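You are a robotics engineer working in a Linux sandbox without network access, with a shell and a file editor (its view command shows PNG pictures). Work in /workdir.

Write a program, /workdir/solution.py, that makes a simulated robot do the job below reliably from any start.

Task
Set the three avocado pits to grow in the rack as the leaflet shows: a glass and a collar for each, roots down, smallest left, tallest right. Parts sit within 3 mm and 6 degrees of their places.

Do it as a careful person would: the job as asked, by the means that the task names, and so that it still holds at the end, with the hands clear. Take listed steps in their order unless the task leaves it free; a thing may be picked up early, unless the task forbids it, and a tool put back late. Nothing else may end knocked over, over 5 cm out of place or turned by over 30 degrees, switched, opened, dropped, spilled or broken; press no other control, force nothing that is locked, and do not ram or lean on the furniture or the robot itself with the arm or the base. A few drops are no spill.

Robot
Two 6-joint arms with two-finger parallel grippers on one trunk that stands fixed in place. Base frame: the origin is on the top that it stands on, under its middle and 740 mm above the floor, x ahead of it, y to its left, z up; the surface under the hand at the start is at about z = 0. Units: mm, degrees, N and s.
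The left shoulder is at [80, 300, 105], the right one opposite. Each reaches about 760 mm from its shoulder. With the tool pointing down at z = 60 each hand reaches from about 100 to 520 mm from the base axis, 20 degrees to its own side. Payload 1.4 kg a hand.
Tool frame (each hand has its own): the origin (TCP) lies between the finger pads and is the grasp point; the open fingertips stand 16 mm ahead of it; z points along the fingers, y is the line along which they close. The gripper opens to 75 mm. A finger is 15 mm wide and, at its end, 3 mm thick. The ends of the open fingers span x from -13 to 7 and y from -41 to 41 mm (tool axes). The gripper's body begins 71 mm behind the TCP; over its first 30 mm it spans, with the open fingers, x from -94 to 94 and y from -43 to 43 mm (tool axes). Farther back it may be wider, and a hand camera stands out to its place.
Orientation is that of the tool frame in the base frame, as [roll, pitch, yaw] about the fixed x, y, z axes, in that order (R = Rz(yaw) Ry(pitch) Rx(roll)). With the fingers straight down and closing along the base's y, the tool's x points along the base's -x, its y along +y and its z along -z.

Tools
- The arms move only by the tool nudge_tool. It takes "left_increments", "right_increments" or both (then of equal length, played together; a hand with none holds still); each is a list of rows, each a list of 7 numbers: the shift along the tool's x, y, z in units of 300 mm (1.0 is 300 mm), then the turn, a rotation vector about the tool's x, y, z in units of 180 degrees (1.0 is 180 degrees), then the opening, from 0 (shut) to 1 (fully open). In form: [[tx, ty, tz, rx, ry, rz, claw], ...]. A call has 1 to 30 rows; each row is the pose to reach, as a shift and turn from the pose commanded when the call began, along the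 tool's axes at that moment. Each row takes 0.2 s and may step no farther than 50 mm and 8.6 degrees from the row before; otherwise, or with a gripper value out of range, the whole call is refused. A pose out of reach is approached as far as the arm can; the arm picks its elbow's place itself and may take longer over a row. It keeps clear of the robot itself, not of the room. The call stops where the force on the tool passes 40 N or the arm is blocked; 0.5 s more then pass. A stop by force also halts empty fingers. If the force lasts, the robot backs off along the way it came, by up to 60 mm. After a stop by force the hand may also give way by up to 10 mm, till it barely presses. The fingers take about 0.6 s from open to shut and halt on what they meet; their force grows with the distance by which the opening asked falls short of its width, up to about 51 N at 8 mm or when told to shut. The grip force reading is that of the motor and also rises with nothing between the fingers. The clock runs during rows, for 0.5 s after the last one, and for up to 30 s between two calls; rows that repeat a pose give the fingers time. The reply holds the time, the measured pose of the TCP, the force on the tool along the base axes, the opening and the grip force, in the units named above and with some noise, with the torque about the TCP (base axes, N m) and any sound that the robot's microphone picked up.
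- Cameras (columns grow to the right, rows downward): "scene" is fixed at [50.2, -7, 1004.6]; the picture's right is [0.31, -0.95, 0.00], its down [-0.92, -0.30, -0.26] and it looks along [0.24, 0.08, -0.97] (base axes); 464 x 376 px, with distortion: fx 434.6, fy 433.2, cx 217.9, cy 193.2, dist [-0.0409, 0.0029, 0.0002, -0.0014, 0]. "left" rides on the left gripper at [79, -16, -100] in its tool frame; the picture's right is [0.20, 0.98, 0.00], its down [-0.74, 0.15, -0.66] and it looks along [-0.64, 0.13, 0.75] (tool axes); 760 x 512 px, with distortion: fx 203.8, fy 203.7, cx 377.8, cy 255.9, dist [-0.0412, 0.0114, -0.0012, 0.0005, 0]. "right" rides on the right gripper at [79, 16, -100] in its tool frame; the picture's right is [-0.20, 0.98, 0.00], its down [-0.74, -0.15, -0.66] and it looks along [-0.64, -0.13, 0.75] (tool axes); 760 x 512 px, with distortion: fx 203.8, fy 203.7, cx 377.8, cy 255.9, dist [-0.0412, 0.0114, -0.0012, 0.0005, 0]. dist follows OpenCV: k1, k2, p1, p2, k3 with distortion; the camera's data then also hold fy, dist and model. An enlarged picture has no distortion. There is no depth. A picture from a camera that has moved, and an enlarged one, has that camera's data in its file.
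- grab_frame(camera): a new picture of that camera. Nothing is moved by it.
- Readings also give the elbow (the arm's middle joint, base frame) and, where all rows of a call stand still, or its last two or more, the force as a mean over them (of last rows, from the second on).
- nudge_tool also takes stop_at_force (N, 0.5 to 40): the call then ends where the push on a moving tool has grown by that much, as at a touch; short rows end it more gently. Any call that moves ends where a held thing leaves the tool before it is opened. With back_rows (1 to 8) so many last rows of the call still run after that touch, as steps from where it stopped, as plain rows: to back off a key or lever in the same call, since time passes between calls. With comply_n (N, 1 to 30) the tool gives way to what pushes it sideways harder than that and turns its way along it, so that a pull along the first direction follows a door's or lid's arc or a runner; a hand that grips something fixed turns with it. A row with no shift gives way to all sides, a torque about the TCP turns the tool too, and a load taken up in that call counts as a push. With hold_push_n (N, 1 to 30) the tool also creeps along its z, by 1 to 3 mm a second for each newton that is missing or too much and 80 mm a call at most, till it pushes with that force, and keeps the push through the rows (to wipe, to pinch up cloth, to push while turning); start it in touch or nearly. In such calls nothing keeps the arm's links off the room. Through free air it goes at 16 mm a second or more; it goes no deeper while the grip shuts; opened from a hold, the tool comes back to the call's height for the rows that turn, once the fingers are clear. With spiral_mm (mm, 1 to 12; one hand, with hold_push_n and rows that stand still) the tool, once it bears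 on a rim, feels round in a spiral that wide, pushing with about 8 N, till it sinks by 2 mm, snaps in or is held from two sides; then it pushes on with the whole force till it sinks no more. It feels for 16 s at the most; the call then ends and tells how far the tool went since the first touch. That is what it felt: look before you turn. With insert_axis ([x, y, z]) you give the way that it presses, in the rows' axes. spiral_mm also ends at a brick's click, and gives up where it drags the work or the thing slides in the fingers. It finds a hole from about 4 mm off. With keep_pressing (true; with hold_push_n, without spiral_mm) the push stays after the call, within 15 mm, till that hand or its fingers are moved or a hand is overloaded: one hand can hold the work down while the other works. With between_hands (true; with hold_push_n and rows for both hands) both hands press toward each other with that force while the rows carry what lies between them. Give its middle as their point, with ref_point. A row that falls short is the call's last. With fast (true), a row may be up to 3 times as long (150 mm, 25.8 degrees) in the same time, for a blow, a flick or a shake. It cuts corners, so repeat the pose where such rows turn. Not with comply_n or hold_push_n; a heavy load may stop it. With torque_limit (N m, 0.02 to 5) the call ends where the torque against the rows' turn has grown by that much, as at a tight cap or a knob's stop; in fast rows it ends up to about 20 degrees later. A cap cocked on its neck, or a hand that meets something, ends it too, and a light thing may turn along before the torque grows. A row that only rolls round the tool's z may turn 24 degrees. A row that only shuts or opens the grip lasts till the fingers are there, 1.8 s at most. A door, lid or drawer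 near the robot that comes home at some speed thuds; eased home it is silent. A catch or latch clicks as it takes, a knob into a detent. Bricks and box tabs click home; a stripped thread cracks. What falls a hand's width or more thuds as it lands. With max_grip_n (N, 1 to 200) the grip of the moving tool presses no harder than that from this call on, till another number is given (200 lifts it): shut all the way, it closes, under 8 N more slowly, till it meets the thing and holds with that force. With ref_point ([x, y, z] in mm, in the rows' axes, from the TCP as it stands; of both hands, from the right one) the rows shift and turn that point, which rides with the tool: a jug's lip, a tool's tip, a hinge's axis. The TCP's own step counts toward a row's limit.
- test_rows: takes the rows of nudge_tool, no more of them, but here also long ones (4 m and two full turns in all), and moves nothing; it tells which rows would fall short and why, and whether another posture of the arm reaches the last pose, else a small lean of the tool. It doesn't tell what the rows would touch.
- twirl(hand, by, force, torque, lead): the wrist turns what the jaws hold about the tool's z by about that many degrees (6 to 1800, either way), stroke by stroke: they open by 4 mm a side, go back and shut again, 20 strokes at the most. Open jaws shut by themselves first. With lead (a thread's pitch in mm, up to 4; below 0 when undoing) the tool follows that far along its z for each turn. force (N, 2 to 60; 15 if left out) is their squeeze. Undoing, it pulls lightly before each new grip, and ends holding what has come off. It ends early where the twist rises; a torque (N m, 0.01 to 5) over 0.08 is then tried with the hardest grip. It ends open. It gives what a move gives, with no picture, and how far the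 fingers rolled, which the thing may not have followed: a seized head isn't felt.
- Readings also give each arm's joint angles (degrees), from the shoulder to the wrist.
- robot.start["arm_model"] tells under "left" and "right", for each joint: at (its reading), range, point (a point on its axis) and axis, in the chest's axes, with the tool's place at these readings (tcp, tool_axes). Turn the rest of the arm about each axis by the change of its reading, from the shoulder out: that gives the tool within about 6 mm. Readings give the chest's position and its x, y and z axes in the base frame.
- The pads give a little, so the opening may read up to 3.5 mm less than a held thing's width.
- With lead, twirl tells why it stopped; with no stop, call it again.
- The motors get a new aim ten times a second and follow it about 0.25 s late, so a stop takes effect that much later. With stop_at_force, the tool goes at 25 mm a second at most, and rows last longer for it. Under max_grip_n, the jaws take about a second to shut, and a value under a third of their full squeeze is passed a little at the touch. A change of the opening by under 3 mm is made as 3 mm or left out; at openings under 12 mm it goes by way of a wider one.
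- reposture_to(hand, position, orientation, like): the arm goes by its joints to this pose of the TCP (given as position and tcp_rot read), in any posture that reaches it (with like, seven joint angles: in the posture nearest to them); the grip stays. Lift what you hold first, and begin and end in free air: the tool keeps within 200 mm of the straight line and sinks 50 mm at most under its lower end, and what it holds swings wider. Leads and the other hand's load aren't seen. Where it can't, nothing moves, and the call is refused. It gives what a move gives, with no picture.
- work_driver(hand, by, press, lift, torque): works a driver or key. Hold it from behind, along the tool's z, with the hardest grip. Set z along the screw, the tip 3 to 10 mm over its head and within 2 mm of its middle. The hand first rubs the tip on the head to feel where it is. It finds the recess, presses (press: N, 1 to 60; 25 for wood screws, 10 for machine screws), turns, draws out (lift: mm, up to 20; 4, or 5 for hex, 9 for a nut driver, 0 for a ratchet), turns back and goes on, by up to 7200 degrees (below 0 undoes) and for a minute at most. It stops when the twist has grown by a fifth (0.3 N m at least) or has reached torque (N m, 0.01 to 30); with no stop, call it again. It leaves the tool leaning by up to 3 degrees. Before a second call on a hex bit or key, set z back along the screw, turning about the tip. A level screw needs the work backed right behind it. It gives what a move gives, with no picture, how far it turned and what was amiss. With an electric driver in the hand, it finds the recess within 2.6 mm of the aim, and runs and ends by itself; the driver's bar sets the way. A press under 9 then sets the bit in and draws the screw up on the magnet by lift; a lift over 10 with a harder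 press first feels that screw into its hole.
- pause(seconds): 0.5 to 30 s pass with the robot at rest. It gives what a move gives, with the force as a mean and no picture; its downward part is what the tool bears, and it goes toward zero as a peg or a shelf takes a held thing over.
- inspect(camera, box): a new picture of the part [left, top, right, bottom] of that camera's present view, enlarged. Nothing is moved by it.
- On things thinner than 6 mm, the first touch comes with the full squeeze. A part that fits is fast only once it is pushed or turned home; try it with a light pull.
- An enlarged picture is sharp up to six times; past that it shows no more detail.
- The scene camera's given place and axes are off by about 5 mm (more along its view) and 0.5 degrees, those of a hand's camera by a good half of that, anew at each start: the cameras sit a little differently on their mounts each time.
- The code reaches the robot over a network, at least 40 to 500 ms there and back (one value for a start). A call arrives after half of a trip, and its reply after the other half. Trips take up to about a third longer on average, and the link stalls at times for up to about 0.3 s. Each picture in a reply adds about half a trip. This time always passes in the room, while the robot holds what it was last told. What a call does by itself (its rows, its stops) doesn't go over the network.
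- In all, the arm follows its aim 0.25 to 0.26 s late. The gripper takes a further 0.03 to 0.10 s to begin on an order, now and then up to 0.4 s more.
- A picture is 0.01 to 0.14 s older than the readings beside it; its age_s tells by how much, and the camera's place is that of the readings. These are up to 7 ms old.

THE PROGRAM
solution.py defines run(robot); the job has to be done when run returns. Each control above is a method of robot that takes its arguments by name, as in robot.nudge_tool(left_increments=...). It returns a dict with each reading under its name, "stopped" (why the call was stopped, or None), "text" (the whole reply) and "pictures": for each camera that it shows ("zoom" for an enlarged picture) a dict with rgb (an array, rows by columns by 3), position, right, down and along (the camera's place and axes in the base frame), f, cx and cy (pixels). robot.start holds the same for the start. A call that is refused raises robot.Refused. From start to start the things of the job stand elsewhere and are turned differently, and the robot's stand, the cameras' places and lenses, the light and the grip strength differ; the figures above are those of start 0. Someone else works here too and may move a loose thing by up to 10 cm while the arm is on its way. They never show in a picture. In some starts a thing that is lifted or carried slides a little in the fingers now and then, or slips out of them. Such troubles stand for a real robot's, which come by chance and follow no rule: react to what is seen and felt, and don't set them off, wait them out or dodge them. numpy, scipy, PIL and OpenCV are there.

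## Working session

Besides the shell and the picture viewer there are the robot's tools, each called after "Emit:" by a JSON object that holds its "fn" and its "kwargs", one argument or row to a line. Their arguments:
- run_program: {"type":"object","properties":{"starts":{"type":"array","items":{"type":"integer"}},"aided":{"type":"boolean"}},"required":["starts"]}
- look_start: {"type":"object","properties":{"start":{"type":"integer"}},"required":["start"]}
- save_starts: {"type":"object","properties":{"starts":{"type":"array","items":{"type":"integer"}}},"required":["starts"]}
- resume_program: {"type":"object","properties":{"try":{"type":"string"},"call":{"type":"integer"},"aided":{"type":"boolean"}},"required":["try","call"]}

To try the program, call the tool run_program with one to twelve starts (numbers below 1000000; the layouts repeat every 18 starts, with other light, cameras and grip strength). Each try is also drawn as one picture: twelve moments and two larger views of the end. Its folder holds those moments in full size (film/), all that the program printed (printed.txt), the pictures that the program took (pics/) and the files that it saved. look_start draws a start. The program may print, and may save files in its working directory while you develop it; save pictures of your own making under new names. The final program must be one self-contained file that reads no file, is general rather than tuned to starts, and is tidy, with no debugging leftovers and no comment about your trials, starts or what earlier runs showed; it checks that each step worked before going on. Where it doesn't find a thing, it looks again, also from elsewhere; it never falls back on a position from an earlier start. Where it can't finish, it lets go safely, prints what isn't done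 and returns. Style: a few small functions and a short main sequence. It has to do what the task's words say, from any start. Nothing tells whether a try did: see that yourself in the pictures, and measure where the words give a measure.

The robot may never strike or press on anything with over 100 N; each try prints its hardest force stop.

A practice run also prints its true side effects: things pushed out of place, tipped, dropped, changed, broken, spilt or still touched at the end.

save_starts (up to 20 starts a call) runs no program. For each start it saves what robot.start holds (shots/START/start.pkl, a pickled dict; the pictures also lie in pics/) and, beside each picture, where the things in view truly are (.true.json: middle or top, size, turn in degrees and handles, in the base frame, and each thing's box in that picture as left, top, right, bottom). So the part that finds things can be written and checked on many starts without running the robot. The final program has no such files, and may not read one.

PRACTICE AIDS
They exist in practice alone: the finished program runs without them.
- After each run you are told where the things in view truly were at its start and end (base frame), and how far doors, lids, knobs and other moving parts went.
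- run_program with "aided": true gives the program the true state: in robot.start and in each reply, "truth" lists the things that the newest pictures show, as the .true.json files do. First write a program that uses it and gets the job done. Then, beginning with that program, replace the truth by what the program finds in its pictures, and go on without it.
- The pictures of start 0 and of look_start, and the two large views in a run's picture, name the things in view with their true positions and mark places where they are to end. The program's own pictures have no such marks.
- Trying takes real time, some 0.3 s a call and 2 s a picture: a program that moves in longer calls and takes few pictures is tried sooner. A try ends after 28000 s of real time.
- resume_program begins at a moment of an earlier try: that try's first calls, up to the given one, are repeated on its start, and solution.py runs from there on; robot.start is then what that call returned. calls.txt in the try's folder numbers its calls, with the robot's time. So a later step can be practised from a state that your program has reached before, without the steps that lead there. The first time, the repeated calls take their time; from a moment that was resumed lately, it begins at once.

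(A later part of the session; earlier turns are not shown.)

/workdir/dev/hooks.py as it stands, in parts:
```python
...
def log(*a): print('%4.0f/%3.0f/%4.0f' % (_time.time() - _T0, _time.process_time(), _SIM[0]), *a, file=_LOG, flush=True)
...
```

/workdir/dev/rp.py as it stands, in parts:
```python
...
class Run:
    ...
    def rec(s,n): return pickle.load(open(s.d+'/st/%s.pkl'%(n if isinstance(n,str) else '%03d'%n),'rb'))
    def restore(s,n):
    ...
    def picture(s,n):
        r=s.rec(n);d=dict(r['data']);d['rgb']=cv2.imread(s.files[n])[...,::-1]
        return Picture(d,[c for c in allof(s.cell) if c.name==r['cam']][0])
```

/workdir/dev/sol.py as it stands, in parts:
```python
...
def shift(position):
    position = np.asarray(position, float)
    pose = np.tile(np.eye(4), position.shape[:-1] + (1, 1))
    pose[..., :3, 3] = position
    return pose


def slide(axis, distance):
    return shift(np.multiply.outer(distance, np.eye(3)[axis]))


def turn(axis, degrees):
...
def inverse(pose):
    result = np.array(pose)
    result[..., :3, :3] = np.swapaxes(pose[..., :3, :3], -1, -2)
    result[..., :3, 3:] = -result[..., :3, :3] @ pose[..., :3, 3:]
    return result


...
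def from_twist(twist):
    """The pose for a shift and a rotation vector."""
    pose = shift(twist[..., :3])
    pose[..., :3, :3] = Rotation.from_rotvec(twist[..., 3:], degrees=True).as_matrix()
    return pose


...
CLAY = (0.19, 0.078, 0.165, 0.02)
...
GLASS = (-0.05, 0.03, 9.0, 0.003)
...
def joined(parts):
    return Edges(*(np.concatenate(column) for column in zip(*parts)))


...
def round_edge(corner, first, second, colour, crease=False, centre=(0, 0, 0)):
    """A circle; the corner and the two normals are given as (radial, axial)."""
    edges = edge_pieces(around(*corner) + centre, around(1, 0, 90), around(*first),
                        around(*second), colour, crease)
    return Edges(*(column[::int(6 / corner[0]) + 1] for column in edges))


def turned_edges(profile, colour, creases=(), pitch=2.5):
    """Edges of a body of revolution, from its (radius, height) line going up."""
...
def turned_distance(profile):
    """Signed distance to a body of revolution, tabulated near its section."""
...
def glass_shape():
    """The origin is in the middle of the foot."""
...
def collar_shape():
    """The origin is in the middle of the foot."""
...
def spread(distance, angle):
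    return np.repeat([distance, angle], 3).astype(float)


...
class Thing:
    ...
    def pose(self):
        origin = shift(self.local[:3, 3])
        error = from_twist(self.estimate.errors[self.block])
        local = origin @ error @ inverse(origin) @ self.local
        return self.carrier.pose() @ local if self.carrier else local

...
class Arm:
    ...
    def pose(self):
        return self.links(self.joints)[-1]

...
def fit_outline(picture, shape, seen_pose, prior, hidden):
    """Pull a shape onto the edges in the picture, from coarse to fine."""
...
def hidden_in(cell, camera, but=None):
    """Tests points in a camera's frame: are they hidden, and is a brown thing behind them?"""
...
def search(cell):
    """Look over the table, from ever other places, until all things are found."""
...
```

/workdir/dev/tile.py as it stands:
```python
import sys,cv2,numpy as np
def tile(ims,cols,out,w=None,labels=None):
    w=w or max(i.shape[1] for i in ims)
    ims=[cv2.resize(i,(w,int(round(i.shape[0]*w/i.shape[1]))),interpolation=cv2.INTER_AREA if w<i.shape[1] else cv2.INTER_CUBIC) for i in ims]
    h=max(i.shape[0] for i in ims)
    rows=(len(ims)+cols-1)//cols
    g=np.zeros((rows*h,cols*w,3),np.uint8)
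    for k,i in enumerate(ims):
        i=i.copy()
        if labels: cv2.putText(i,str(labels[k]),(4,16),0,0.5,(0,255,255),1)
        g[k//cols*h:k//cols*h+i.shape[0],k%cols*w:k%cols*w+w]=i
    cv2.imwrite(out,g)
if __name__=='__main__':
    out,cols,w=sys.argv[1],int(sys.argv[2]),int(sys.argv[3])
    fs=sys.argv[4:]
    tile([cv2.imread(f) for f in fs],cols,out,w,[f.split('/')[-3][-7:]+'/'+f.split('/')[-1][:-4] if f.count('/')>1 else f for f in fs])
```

View /workdir/runs/026_start37/film.png

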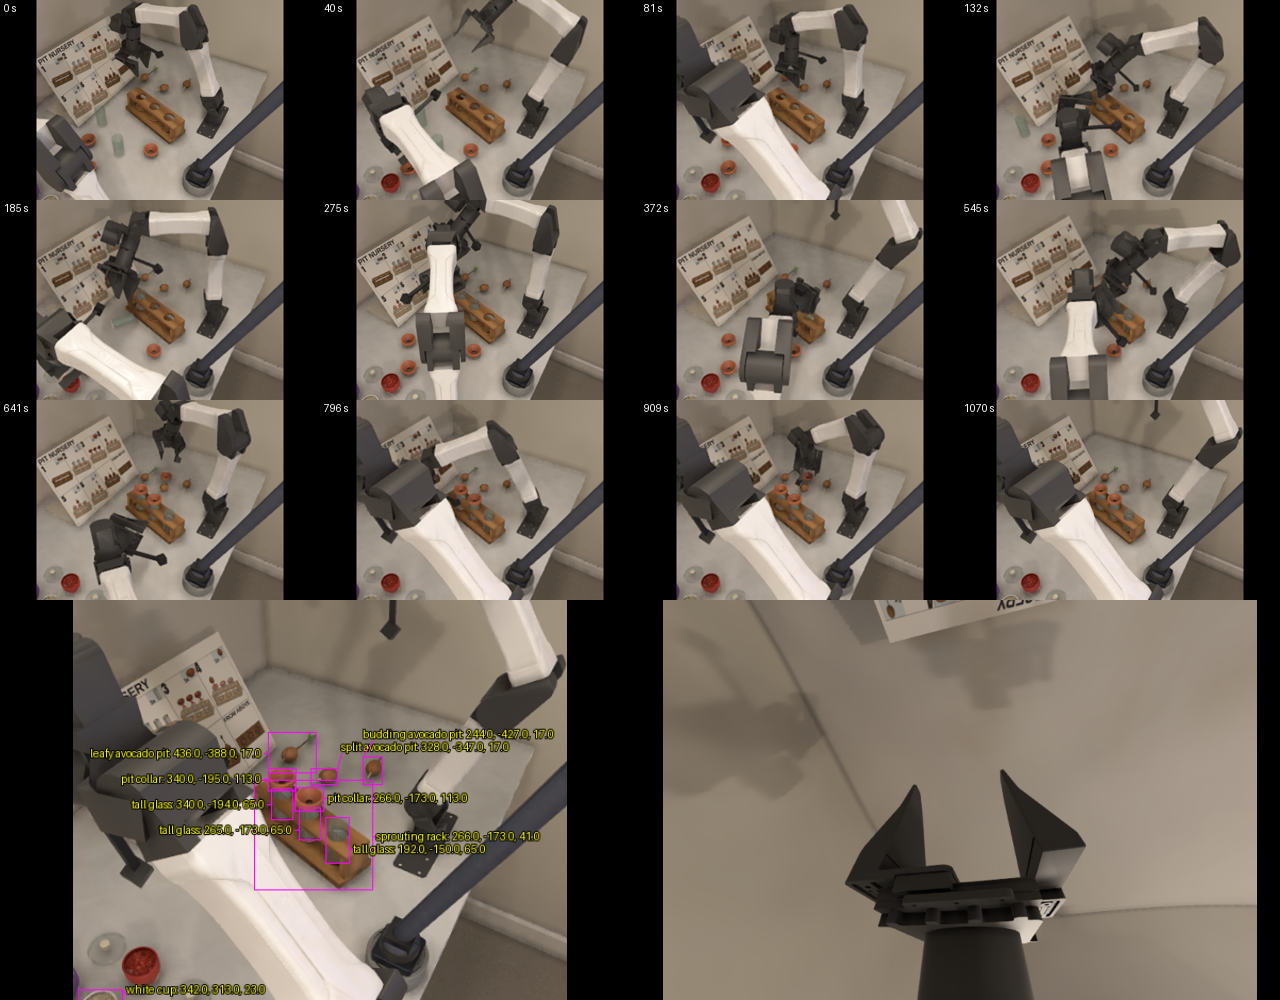

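```bash
cd /workdir/dev && cat v1.py rp.py t10.py lg.py && python3 lg.py '026_start37' 'glass' 212 246 | cut -c1-150
```

```text
"""v1.py RUN n n [RUN n ...]"""
from rp import *
ims=[];L=[]
for a in sys.argv[1:]:
    if '_' in a: R=Run(a);continue
    n=int(a)
    if n in R.files:
        g=glob.glob(R.d+'/ov/%03d_*.jpg'%n)
        ims.append(cv2.imread(g[0] if g else R.files[n]));L.append('%s %d %s'%(R.d[-2:],n,R.rec(n)['cam']))
if os.path.exists('/workdir/view/a.png'): os.remove('/workdir/view/a.png')
tile(ims,min(3,len(ims)),'/workdir/view/a.png',w=600,labels=L)
"""Load recorded pictures and states of a run."""
import pickle,glob,os,sys,json
import sol
from sol import *
from tile import tile
np.set_printoptions(precision=2,suppress=True,linewidth=170)
def allof(cell): return [cell.scene, cell.arms[0].camera, cell.arms[1].camera, cell.rack, cell.leaflet] + cell.parts
class Run:
    def __init__(s,d):
        s.d='/workdir/runs/'+d;s.start=pickle.load(open(s.d+'/st/start.pkl','rb'));s.cell=Cell(s)
        s.ns=sorted(int(os.path.basename(f)[:-4]) for f in glob.glob(s.d+'/st/*[0-9].pkl'))
        s.files=dict(zip(s.ns,sorted(glob.glob(s.d+'/pics/*.png'),key=lambda f:int(os.path.basename(f).split('_')[0]))[len(glob.glob(s.d+'/pics/000_*.png')) or 1:]))
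    def rec(s,n): return pickle.load(open(s.d+'/st/%s.pkl'%(n if isinstance(n,str) else '%03d'%n),'rb'))
    def restore(s,n):
        r=s.rec(n);st=r['state'];c=s.cell;A=allof(c)+c.arms
        if len(st['e'])==len(c.estimate.errors): c.estimate.errors,c.estimate.covariance=st['e'],st['c'].astype(float)
        if 'extent' in st: c.extent=st['extent']
        if 'heading' in st: c.heading,c.placed=st['heading'],{k:c.parts[i] for k,i in st['placed'].items()}
        for t,(l,f,k) in zip(A,st['things']): t.local,t.freedom,t.carrier=l,f,None if k is None else A[k]
        for p in c.parts[6:]:
            if p.local is not None and int(s.d.split('/')[-1][:3])<18: p.local=p.local@slide(Z,-3.5)
        for a,v in zip(c.arms,st['arms']): a.reading,a.joints,a.felt_gap,a.gap=v[:4];a.held=None if v[4] is None else A[v[4]]
        return r
    def picture(s,n):
        r=s.rec(n);d=dict(r['data']);d['rgb']=cv2.imread(s.files[n])[...,::-1]
        return Picture(d,[c for c in allof(s.cell) if c.name==r['cam']][0])
from rp import *
R=Run('025_start19');c=R.cell
def shape(r0,z0,z1,cr):
    profile=[(7,4),(7,0),(15.3,0),(16.3,z0),(r0,z0),(27,z1),(27,23),(26,24),(23,24),(7,8),(7,4)]
    return Shape(turned_distance(profile),turned_edges(profile,CLAY,creases=cr),None,CLAY,None)
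D=[]
for n in R.ns:
    if n in(241,242,283,284,299,300):
        R.restore(n);p=R.picture(n);D.append((p,inverse(p.pose)@shift((320,5,24))@turn(Y,180)))
for n in (285,286):
    R.restore(n);p=R.picture(n);print([t for t in R.rec(n)['truth'] if 'collar' in t['name'] and t['tilt']%180])
    ax=c.rack.pose()[:3,Y];ax=-ax
    D.append((p,inverse(p.pose)@shift((360,-126,22))@turn(Z,np.degrees(np.arctan2(ax[1],ax[0])))@turn(Y,150)@slide(Z,-12)))
none=lambda s:(np.zeros(len(s),bool),np.zeros(len(s),bool))
def fits(sh): return [fit_outline(p,sh,P,np.diag(np.array([4,4,2,2,2,1] if i<6 else [4,4,3,8,8,1])**2.),none) for i,(p,P) in enumerate(D)]
for a in [(26,10,11,[8]),(23,9,13,[8]),(22.5,9,14,[8]),(23,9,12,[8]),(22.5,9,15,[8]),(23,9,13,[1,2,8])]:
    print(a,[(round(float(f.share),2),f.count) for f in fits(shape(*a))])
sh=shape(23,9,13,[1,2,3,4,5,8]);ims=[]
for (p,P),f in list(zip(D,fits(shape(23,9,13,[1,2,8]))))[2:]:
    P=P@from_twist(f.offset);e=visible_edges(sh,P,p,none);px=p.project(moved(P,e.points));m=px.mean(0);k=500/np.ptp(px,axis=0).max()
    im=cv2.warpAffine(np.clip(p.rgb[...,::-1]*1.3,0,255).astype(np.uint8),np.array([[k,0,300-k*m[0]],[0,k,280-k*m[1]]]),(600,560))
    for q in (px-m)*k+(300,280): cv2.circle(im,tuple(np.rint(q).astype(int)),2,(255,0,0),-1)
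    ims.append(im)
os.remove('/workdir/view/a.png');tile(ims,3,'/workdir/view/a.png',w=500)
"""lg.py glob regex [from to]: compact log view"""
import sys,re,glob
for d in sorted(glob.glob('/workdir/runs/'+sys.argv[1])):
    print('==',d.split('/')[-1]);n=0
    for l in open(d+'/log.txt'):
        m=re.search(r'#(\d+)',l);n=int(m[1]) if m else n
        if len(sys.argv)>3 and not int(sys.argv[3])<=n<=int(sys.argv[4]): continue
        if re.search(sys.argv[2],l):
            l=re.sub(r'^ *\d+/ *\d+/ *\d+ +','',l.rstrip());l=re.sub(r"'|share |est-true |,","",l);l=re.sub(r'off \[[^]]*\]','',l);l=re.sub(r' +',' ',l).replace('[ ','[').replace(' ]',']');print(l[:200])
== 026_start37
PICK #212 left glass lean 70 [339.1 -135.7 20.]
#215 s glass0 [0.99] n 141 
#218 l glass0 [0.91] n 191 
#220 l glass0 [0.90] n 190 
#226 l glass0 [0.88] n 165 
#227 s glass0 [0.83 0.84 0.83] n 134 
#229 l glass0 [0.84 0.85 0.85] n 172 
#230 s glass0 [0.56 0.54 0.50] n 88 
#232 l glass0 [0.87] n 172 
#233 s glass0 [0.67 0.69 0.68] n 83 
#246 l glass0 [0.80 0.81 0.84] n 172 
```

```bash
cd /workdir/dev && cat > v6.py <<'E'
"""v6.py RUN n n [RUN n ...]: raw pictures, contrast stretched"""
from rp import *
ims=[];L=[]
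for a in sys.argv[1:]:
    if '_' in a: R=Run(a);continue
    n=int(a)
    if n in R.files:
        im=cv2.imread(R.files[n]).astype(np.float32);lo,hi=np.percentile(im,(8,99.5))
        ims.append(np.clip((im-lo)/(hi-lo)*255,0,255).astype(np.uint8));L.append('%s %d %s'%(R.d[-2:],n,R.rec(n)['cam']))
if os.path.exists('/workdir/view/a.png'): os.remove('/workdir/view/a.png')
tile(ims,min(3,len(ims)),'/workdir/view/a.png',w=600,labels=L)
E
python3 v6.py 026_start37 129 130 204 205 218 220 226 229 246
```

```text
(no output)
```

View /workdir/view/a.png

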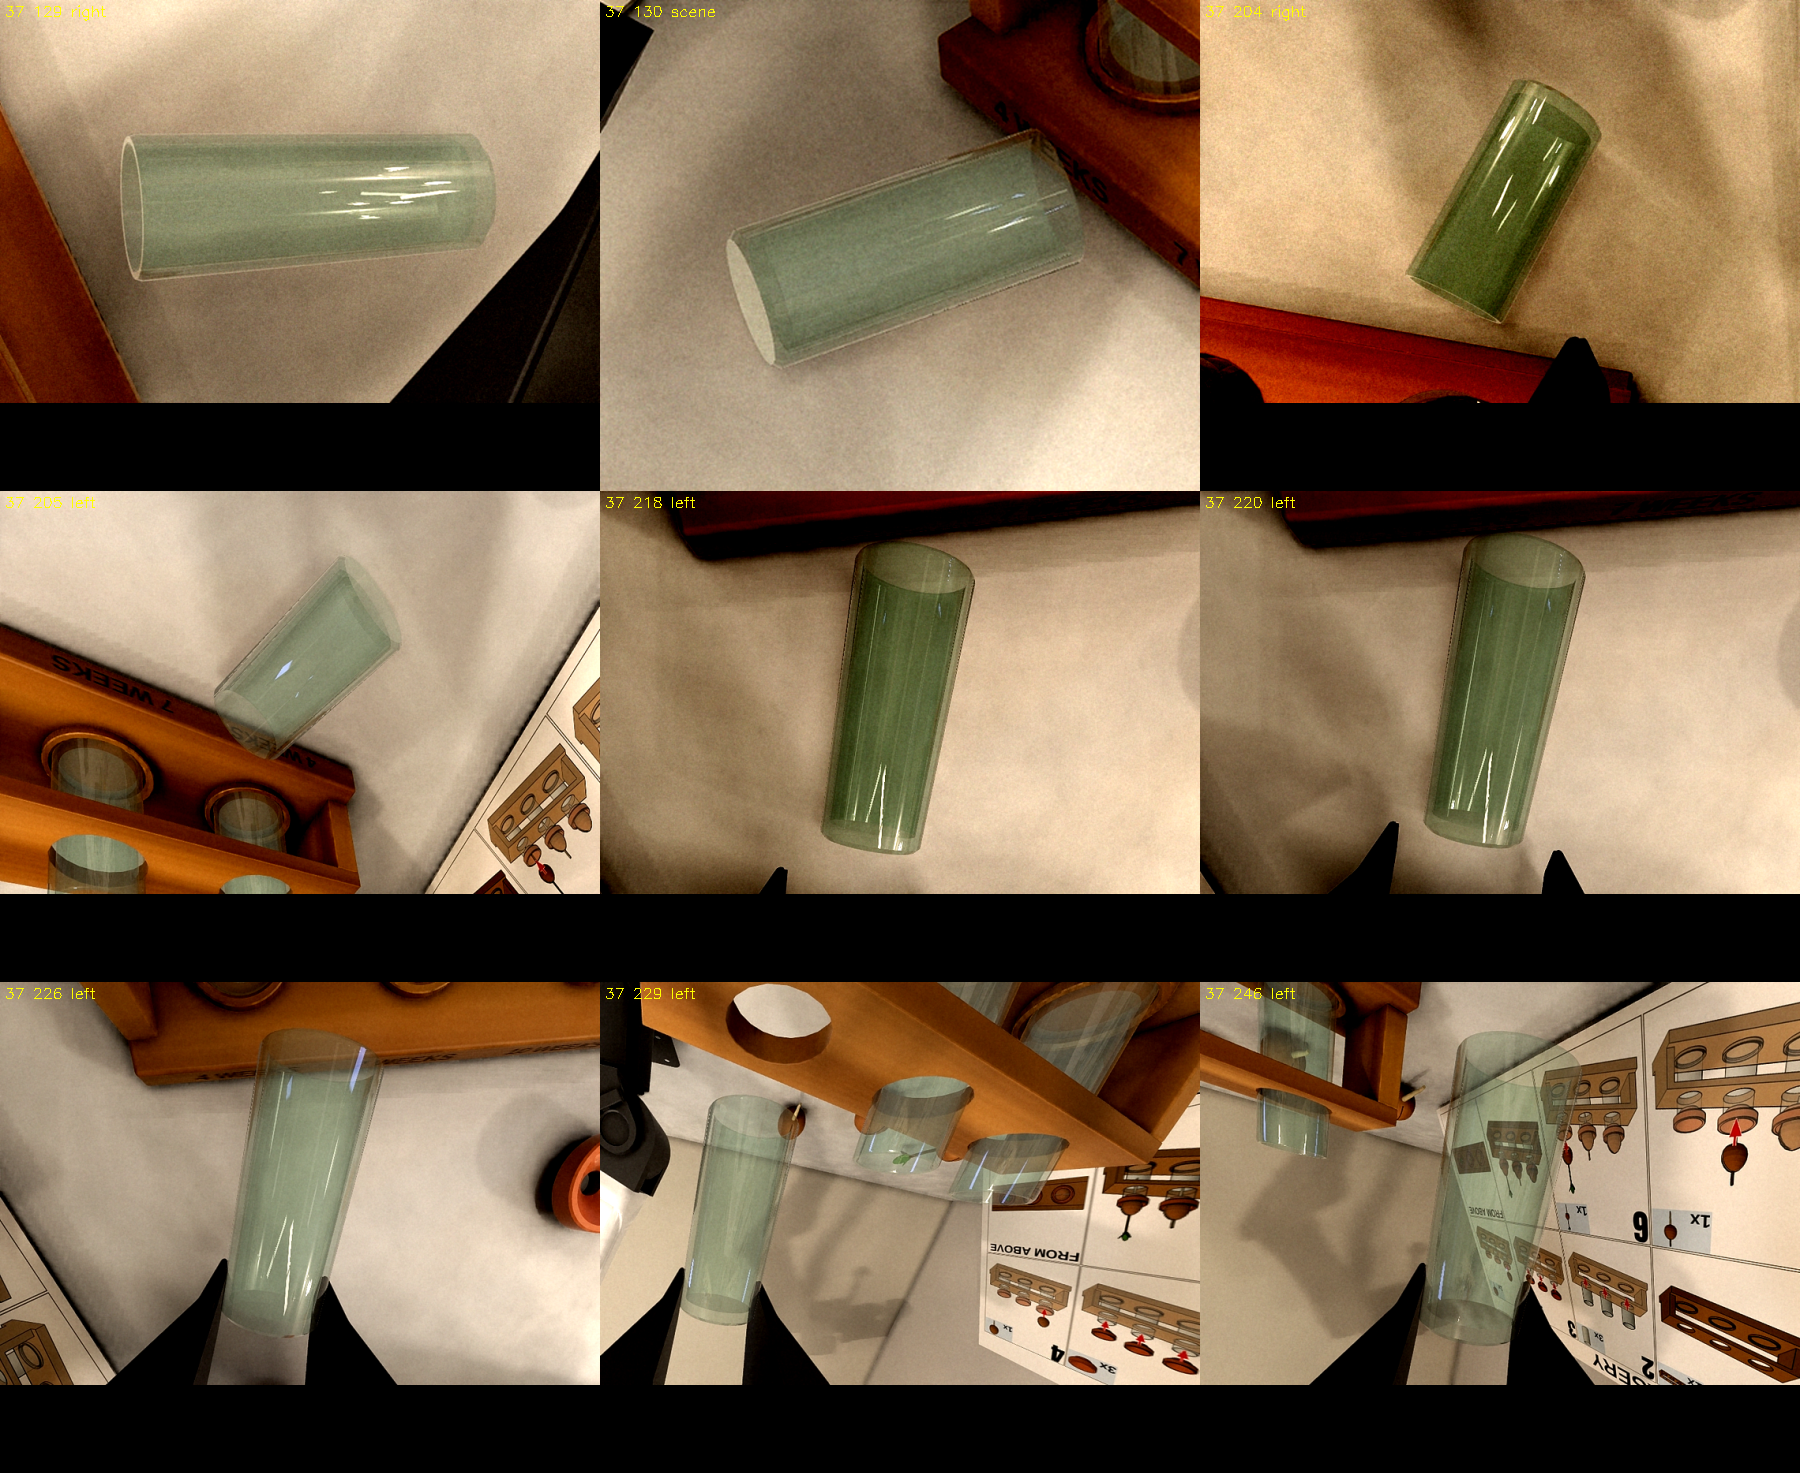

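```bash
cd /workdir/dev && cat ed.py && cat > t11.py <<'E'
from rp import *
import re
old=glass_shape()
def new(r=17.2):
    profile = [(0, 0), (18.8, 0), (20, 1.2), (20, 90), (0, 90)]
    e=[turned_edges(profile, GLASS), turned_edges([(0, 5.7), (17.2, 5.7), (17.2, 84)], GLASS), round_edge((r,90),(0,1),(-1,0),GLASS)]
    return old._replace(edges=joined(e))
SH=[old,new()]
FL=slide(Z,90)@turn(Y,180)
def ev(f): return f.count*(3*f.share-2)
def go(d,idx,lo,hi):
    R=Run(d);c=R.cell;out=[]
    for l in open(R.d+'/log.txt'):
        m=re.search(r'#(\d+) (\w) glass(\d) share',l)
        if not m or not lo<=int(m[1])<=hi or (idx is not None and int(m[3])!=idx): continue
        n=int(m[1]);R.restore(n);p=R.picture(n);g=c.parts[int(m[3])]
        if not g.known: continue
        h=hidden_in(c,p.camera,g);P=inverse(p.pose)@g.pose()
        f=fit_outline(p,old,P,np.diag(spread(2,2)**2),h)
        if not f.count: continue
        P=P@from_twist(f.offset);row=[]
        for sh in SH:
            a,b=[fit_outline(p,sh,Q,np.diag(spread(.5,.5)**2),h) for Q in (P,P@FL)]
            row+=['%.2f %4.0f'%(a.share,ev(a)-ev(b))]
        print(n,m[2],'held' if g.carrier in c.arms else 'rack' if g.carrier else 'tabl','n%3d'%f.count,' | '.join(row))
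go(sys.argv[1],eval(sys.argv[2]),int(sys.argv[3]),int(sys.argv[4]))
E
python3 t11.py 026_start37 0 212 296 > /tmp/a.txt & python3 t11.py 026_start36 None 40 135 > /tmp/b.txt; wait; paste /tmp/a.txt /tmp/b.txt | column -t -s$'\t' | head -50
```

```text
def sub(f,a,b):
    import glob
    f=glob.glob('/workdir/src/%s*'%f)[0] if f[0].isdigit() else '/workdir/'+f
    s=open(f).read(); assert s.count(a)==1,(f,a,s.count(a)); open(f,'w').write(s.replace(a,b))bash: column: command not found
```

```bash
paste /tmp/a.txt /tmp/b.txt | head -50
```

```text
215 s tabl n141 0.99   25 | 0.99    5	44 s tabl n 62 1.00   18 | 1.00   36
218 l tabl n188 0.91  -23 | 0.85  -61	44 s tabl n 47 1.00   18 | 0.93   16
220 l tabl n190 0.93  -21 | 0.84  -63	44 s tabl n155 0.89   19 | 0.88   62
226 l held n170 0.89    2 | 0.80  -48	53 s tabl n 48 0.94   24 | 0.88   22
227 s held n134 0.84  -16 | 0.84  -36	53 s tabl n138 0.99   32 | 0.94   46
229 l held n168 0.84  -40 | 0.78  -92	53 s tabl n174 0.92   24 | 0.89   65
230 s held n100 0.53   -9 | 0.51   24	57 l tabl n195 0.95   35 | 0.95   90
232 l held n172 0.87  -34 | 0.78  -76	59 l tabl n195 0.97   36 | 0.96   93
233 s held n 84 0.69  -35 | 0.69  -40	65 l held n178 0.97   25 | 0.97   76
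246 l held n168 0.80   -6 | 0.71  -64	66 s held n156 0.94   33 | 0.95   84
259 r tabl n195 0.71  -39 | 0.67  -32	69 l held n175 0.96   36 | 0.95   86
264 r tabl n194 0.79  -36 | 0.71  -40	70 r held n166 0.97   36 | 0.96   81
266 r tabl n196 0.74  -43 | 0.68  -38	71 s held n112 0.91   41 | 0.89   65
272 r held n170 0.78  -48 | 0.73  -59	73 l held n175 0.98   21 | 0.97   73
276 l held n181 0.84  -12 | 0.83  -37	74 r held n159 0.92   47 | 0.90   93
277 r held n172 0.76  -55 | 0.73  -55	75 s held n106 0.98   42 | 0.94   83
278 s held n133 0.69  -19 | 0.69  -30	81 l rack n152 0.96   71 | 0.90   60
281 l held n177 0.82  -23 | 0.82  -29	82 r rack n124 0.94   46 | 0.93   74
282 r held n169 0.77  -47 | 0.71  -73	83 s rack n 91 0.85   36 | 0.86   48
283 s held n130 0.71  -20 | 0.68  -41	84 s tabl n 99 1.00   11 | 0.95   21
291 l rack n128 0.85  -39 | 0.73  -85	84 s tabl n179 0.92   22 | 0.89   67
292 r rack n121 0.84    1 | 0.76  -15	100 s tabl n 50 1.00   21 | 0.92   17
293 s rack n 85 0.83   10 | 0.77    0	100 s tabl n180 0.92   27 | 0.87   62
	103 l tabl n195 0.98   51 | 0.97  107
	105 l tabl n197 0.99   60 | 0.98  114
	110 l held n171 0.96   35 | 0.96   89
	111 s held n 77 0.93   16 | 0.93   46
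	114 l held n177 0.93   43 | 0.92   94
	115 r held n165 0.94   32 | 0.94   77
	116 s held n119 0.93   16 | 0.92   48
	118 l held n174 0.97   34 | 0.94   68
	119 r held n165 0.87   40 | 0.87   76
	120 s held n119 0.88   25 | 0.86   67
	130 l rack n154 0.97   65 | 0.90   54
	131 r rack n129 0.88   47 | 0.85   44
	132 s rack n 94 0.86   45 | 0.87   60
	133 s tabl n 99 0.86   12 | 0.80   13
```

```bash
cd /workdir/dev && cat > t12.py <<'E'
from rp import *
import re
old=collar_shape()
def shape(rf,r0,z0,z1,cr):
    profile=[(7,4),(7,0),(rf,0),(16.3,2),(16.3,z0),(r0,z0),(27,z1),(27,23),(26,24),(23,24),(7,8),(7,4)]
    return old._replace(distance=turned_distance(profile),edges=turned_edges(profile,CLAY,creases=cr))
SH={'old':old,'a':shape(14.7,23.5,9,12.7,[9]),'b':shape(14.7,23.5,9,12.7,[1,2,9]),'c':shape(14.3,24,9,12,[1,2,9]),'d':shape(14.7,23,9,14,[1,2,9])}
none=lambda s:(np.zeros(len(s),bool),np.zeros(len(s),bool))
FL=slide(Z,24)@turn(Y,180)
def ev(f): return f.count*(3*f.share-2)
R=Run('025_start19');c=R.cell
for n in (241,242,283,284,299,300):
    R.restore(n);p=R.picture(n);P=inverse(p.pose)@shift((320,5,24))@turn(Y,180);pr=np.diag(np.array([4,4,2,2,2,1])**2.)
    print(n,p.camera.name[0],' | '.join('%s %.2f %4.0f'%(k,(a:=fit_outline(p,s,P,pr,none)).share,ev(a)-ev(fit_outline(p,s,P@FL,pr,none))) for k,s in SH.items()))
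for d in ('026_start36','026_start50'):
    R=Run(d);c=R.cell;rows={}
    for l in open(R.d+'/log.txt'):
        m=re.search(r'#(\d+) (\w) collar(\d) share',l)
        if not m: continue
        n=int(m[1]);R.restore(n);p=R.picture(n);g=c.parts[int(m[3])]
        if not g.known: continue
        h=hidden_in(c,p.camera,g);P=inverse(p.pose)@g.pose()
        fs=[fit_outline(p,s,P,np.diag(spread(2,2)**2),h) for s in SH.values()]
        if all(f.count for f in fs): rows.setdefault(('held' if g.carrier in c.arms else 'rack' if g.carrier else 'tabl',m[2]=='s'),[]).append([f.share for f in fs])
    for k,v in sorted(rows.items()): print(d,k,len(v),np.mean(v,0),np.min(v,0))
E
python3 t12.py
```

```text
241 l old 0.86   30 | a 0.85   23 | b 0.90   71 | c 0.85   57 | d 0.92  120
242 r old 0.90  100 | a 0.90  133 | b 0.92  165 | c 0.89  142 | d 0.91  159
283 l old 0.99  102 | a 0.99  109 | b 0.99  157 | c 0.88  153 | d 0.99  147
284 r old 0.80   15 | a 0.79   11 | b 0.82   44 | c 0.75   19 | d 0.83   59
299 l old 0.99  172 | a 0.99   99 | b 0.98  144 | c 0.92  121 | d 0.97  152
300 r old 0.78   10 | a 0.80    7 | b 0.82   38 | c 0.77   29 | d 0.83   66
026_start36 ('held', False) 15 [0.96 0.96 0.96 0.96 0.86] [0.87 0.83 0.83 0.86 0.72]
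026_start36 ('held', True) 2 [0.98 0.98 0.98 0.98 0.68] [0.96 0.96 0.96 0.97 0.68]
026_start36 ('rack', False) 29 [0.96 0.96 0.96 0.97 0.89] [0.85 0.87 0.87 0.85 0.74]
026_start36 ('rack', True) 23 [0.97 0.97 0.97 0.97 0.97] [0.91 0.91 0.91 0.92 0.9 ]
026_start36 ('tabl', False) 11 [0.96 0.94 0.94 0.95 0.86] [0.91 0.86 0.86 0.87 0.79]
026_start36 ('tabl', True) 25 [0.92 0.91 0.91 0.92 0.91] [0.79 0.78 0.78 0.79 0.78]
026_start50 ('held', False) 15 [0.96 0.96 0.96 0.96 0.89] [0.87 0.89 0.89 0.91 0.7 ]
026_start50 ('held', True) 5 [0.99 0.99 0.99 0.99 0.98] [0.98 0.98 0.98 0.98 0.97]
026_start50 ('rack', False) 40 [0.96 0.98 0.98 0.98 0.9 ] [0.75 0.87 0.87 0.88 0.77]
026_start50 ('rack', True) 19 [0.97 0.96 0.96 0.97 0.96] [0.87 0.91 0.91 0.92 0.89]
026_start50 ('tabl', False) 6 [0.93 0.89 0.89 0.91 0.82] [0.86 0.79 0.79 0.84 0.76]
026_start50 ('tabl', True) 30 [0.99 0.98 0.98 0.98 0.98] [0.97 0.95 0.95 0.96 0.95]
```

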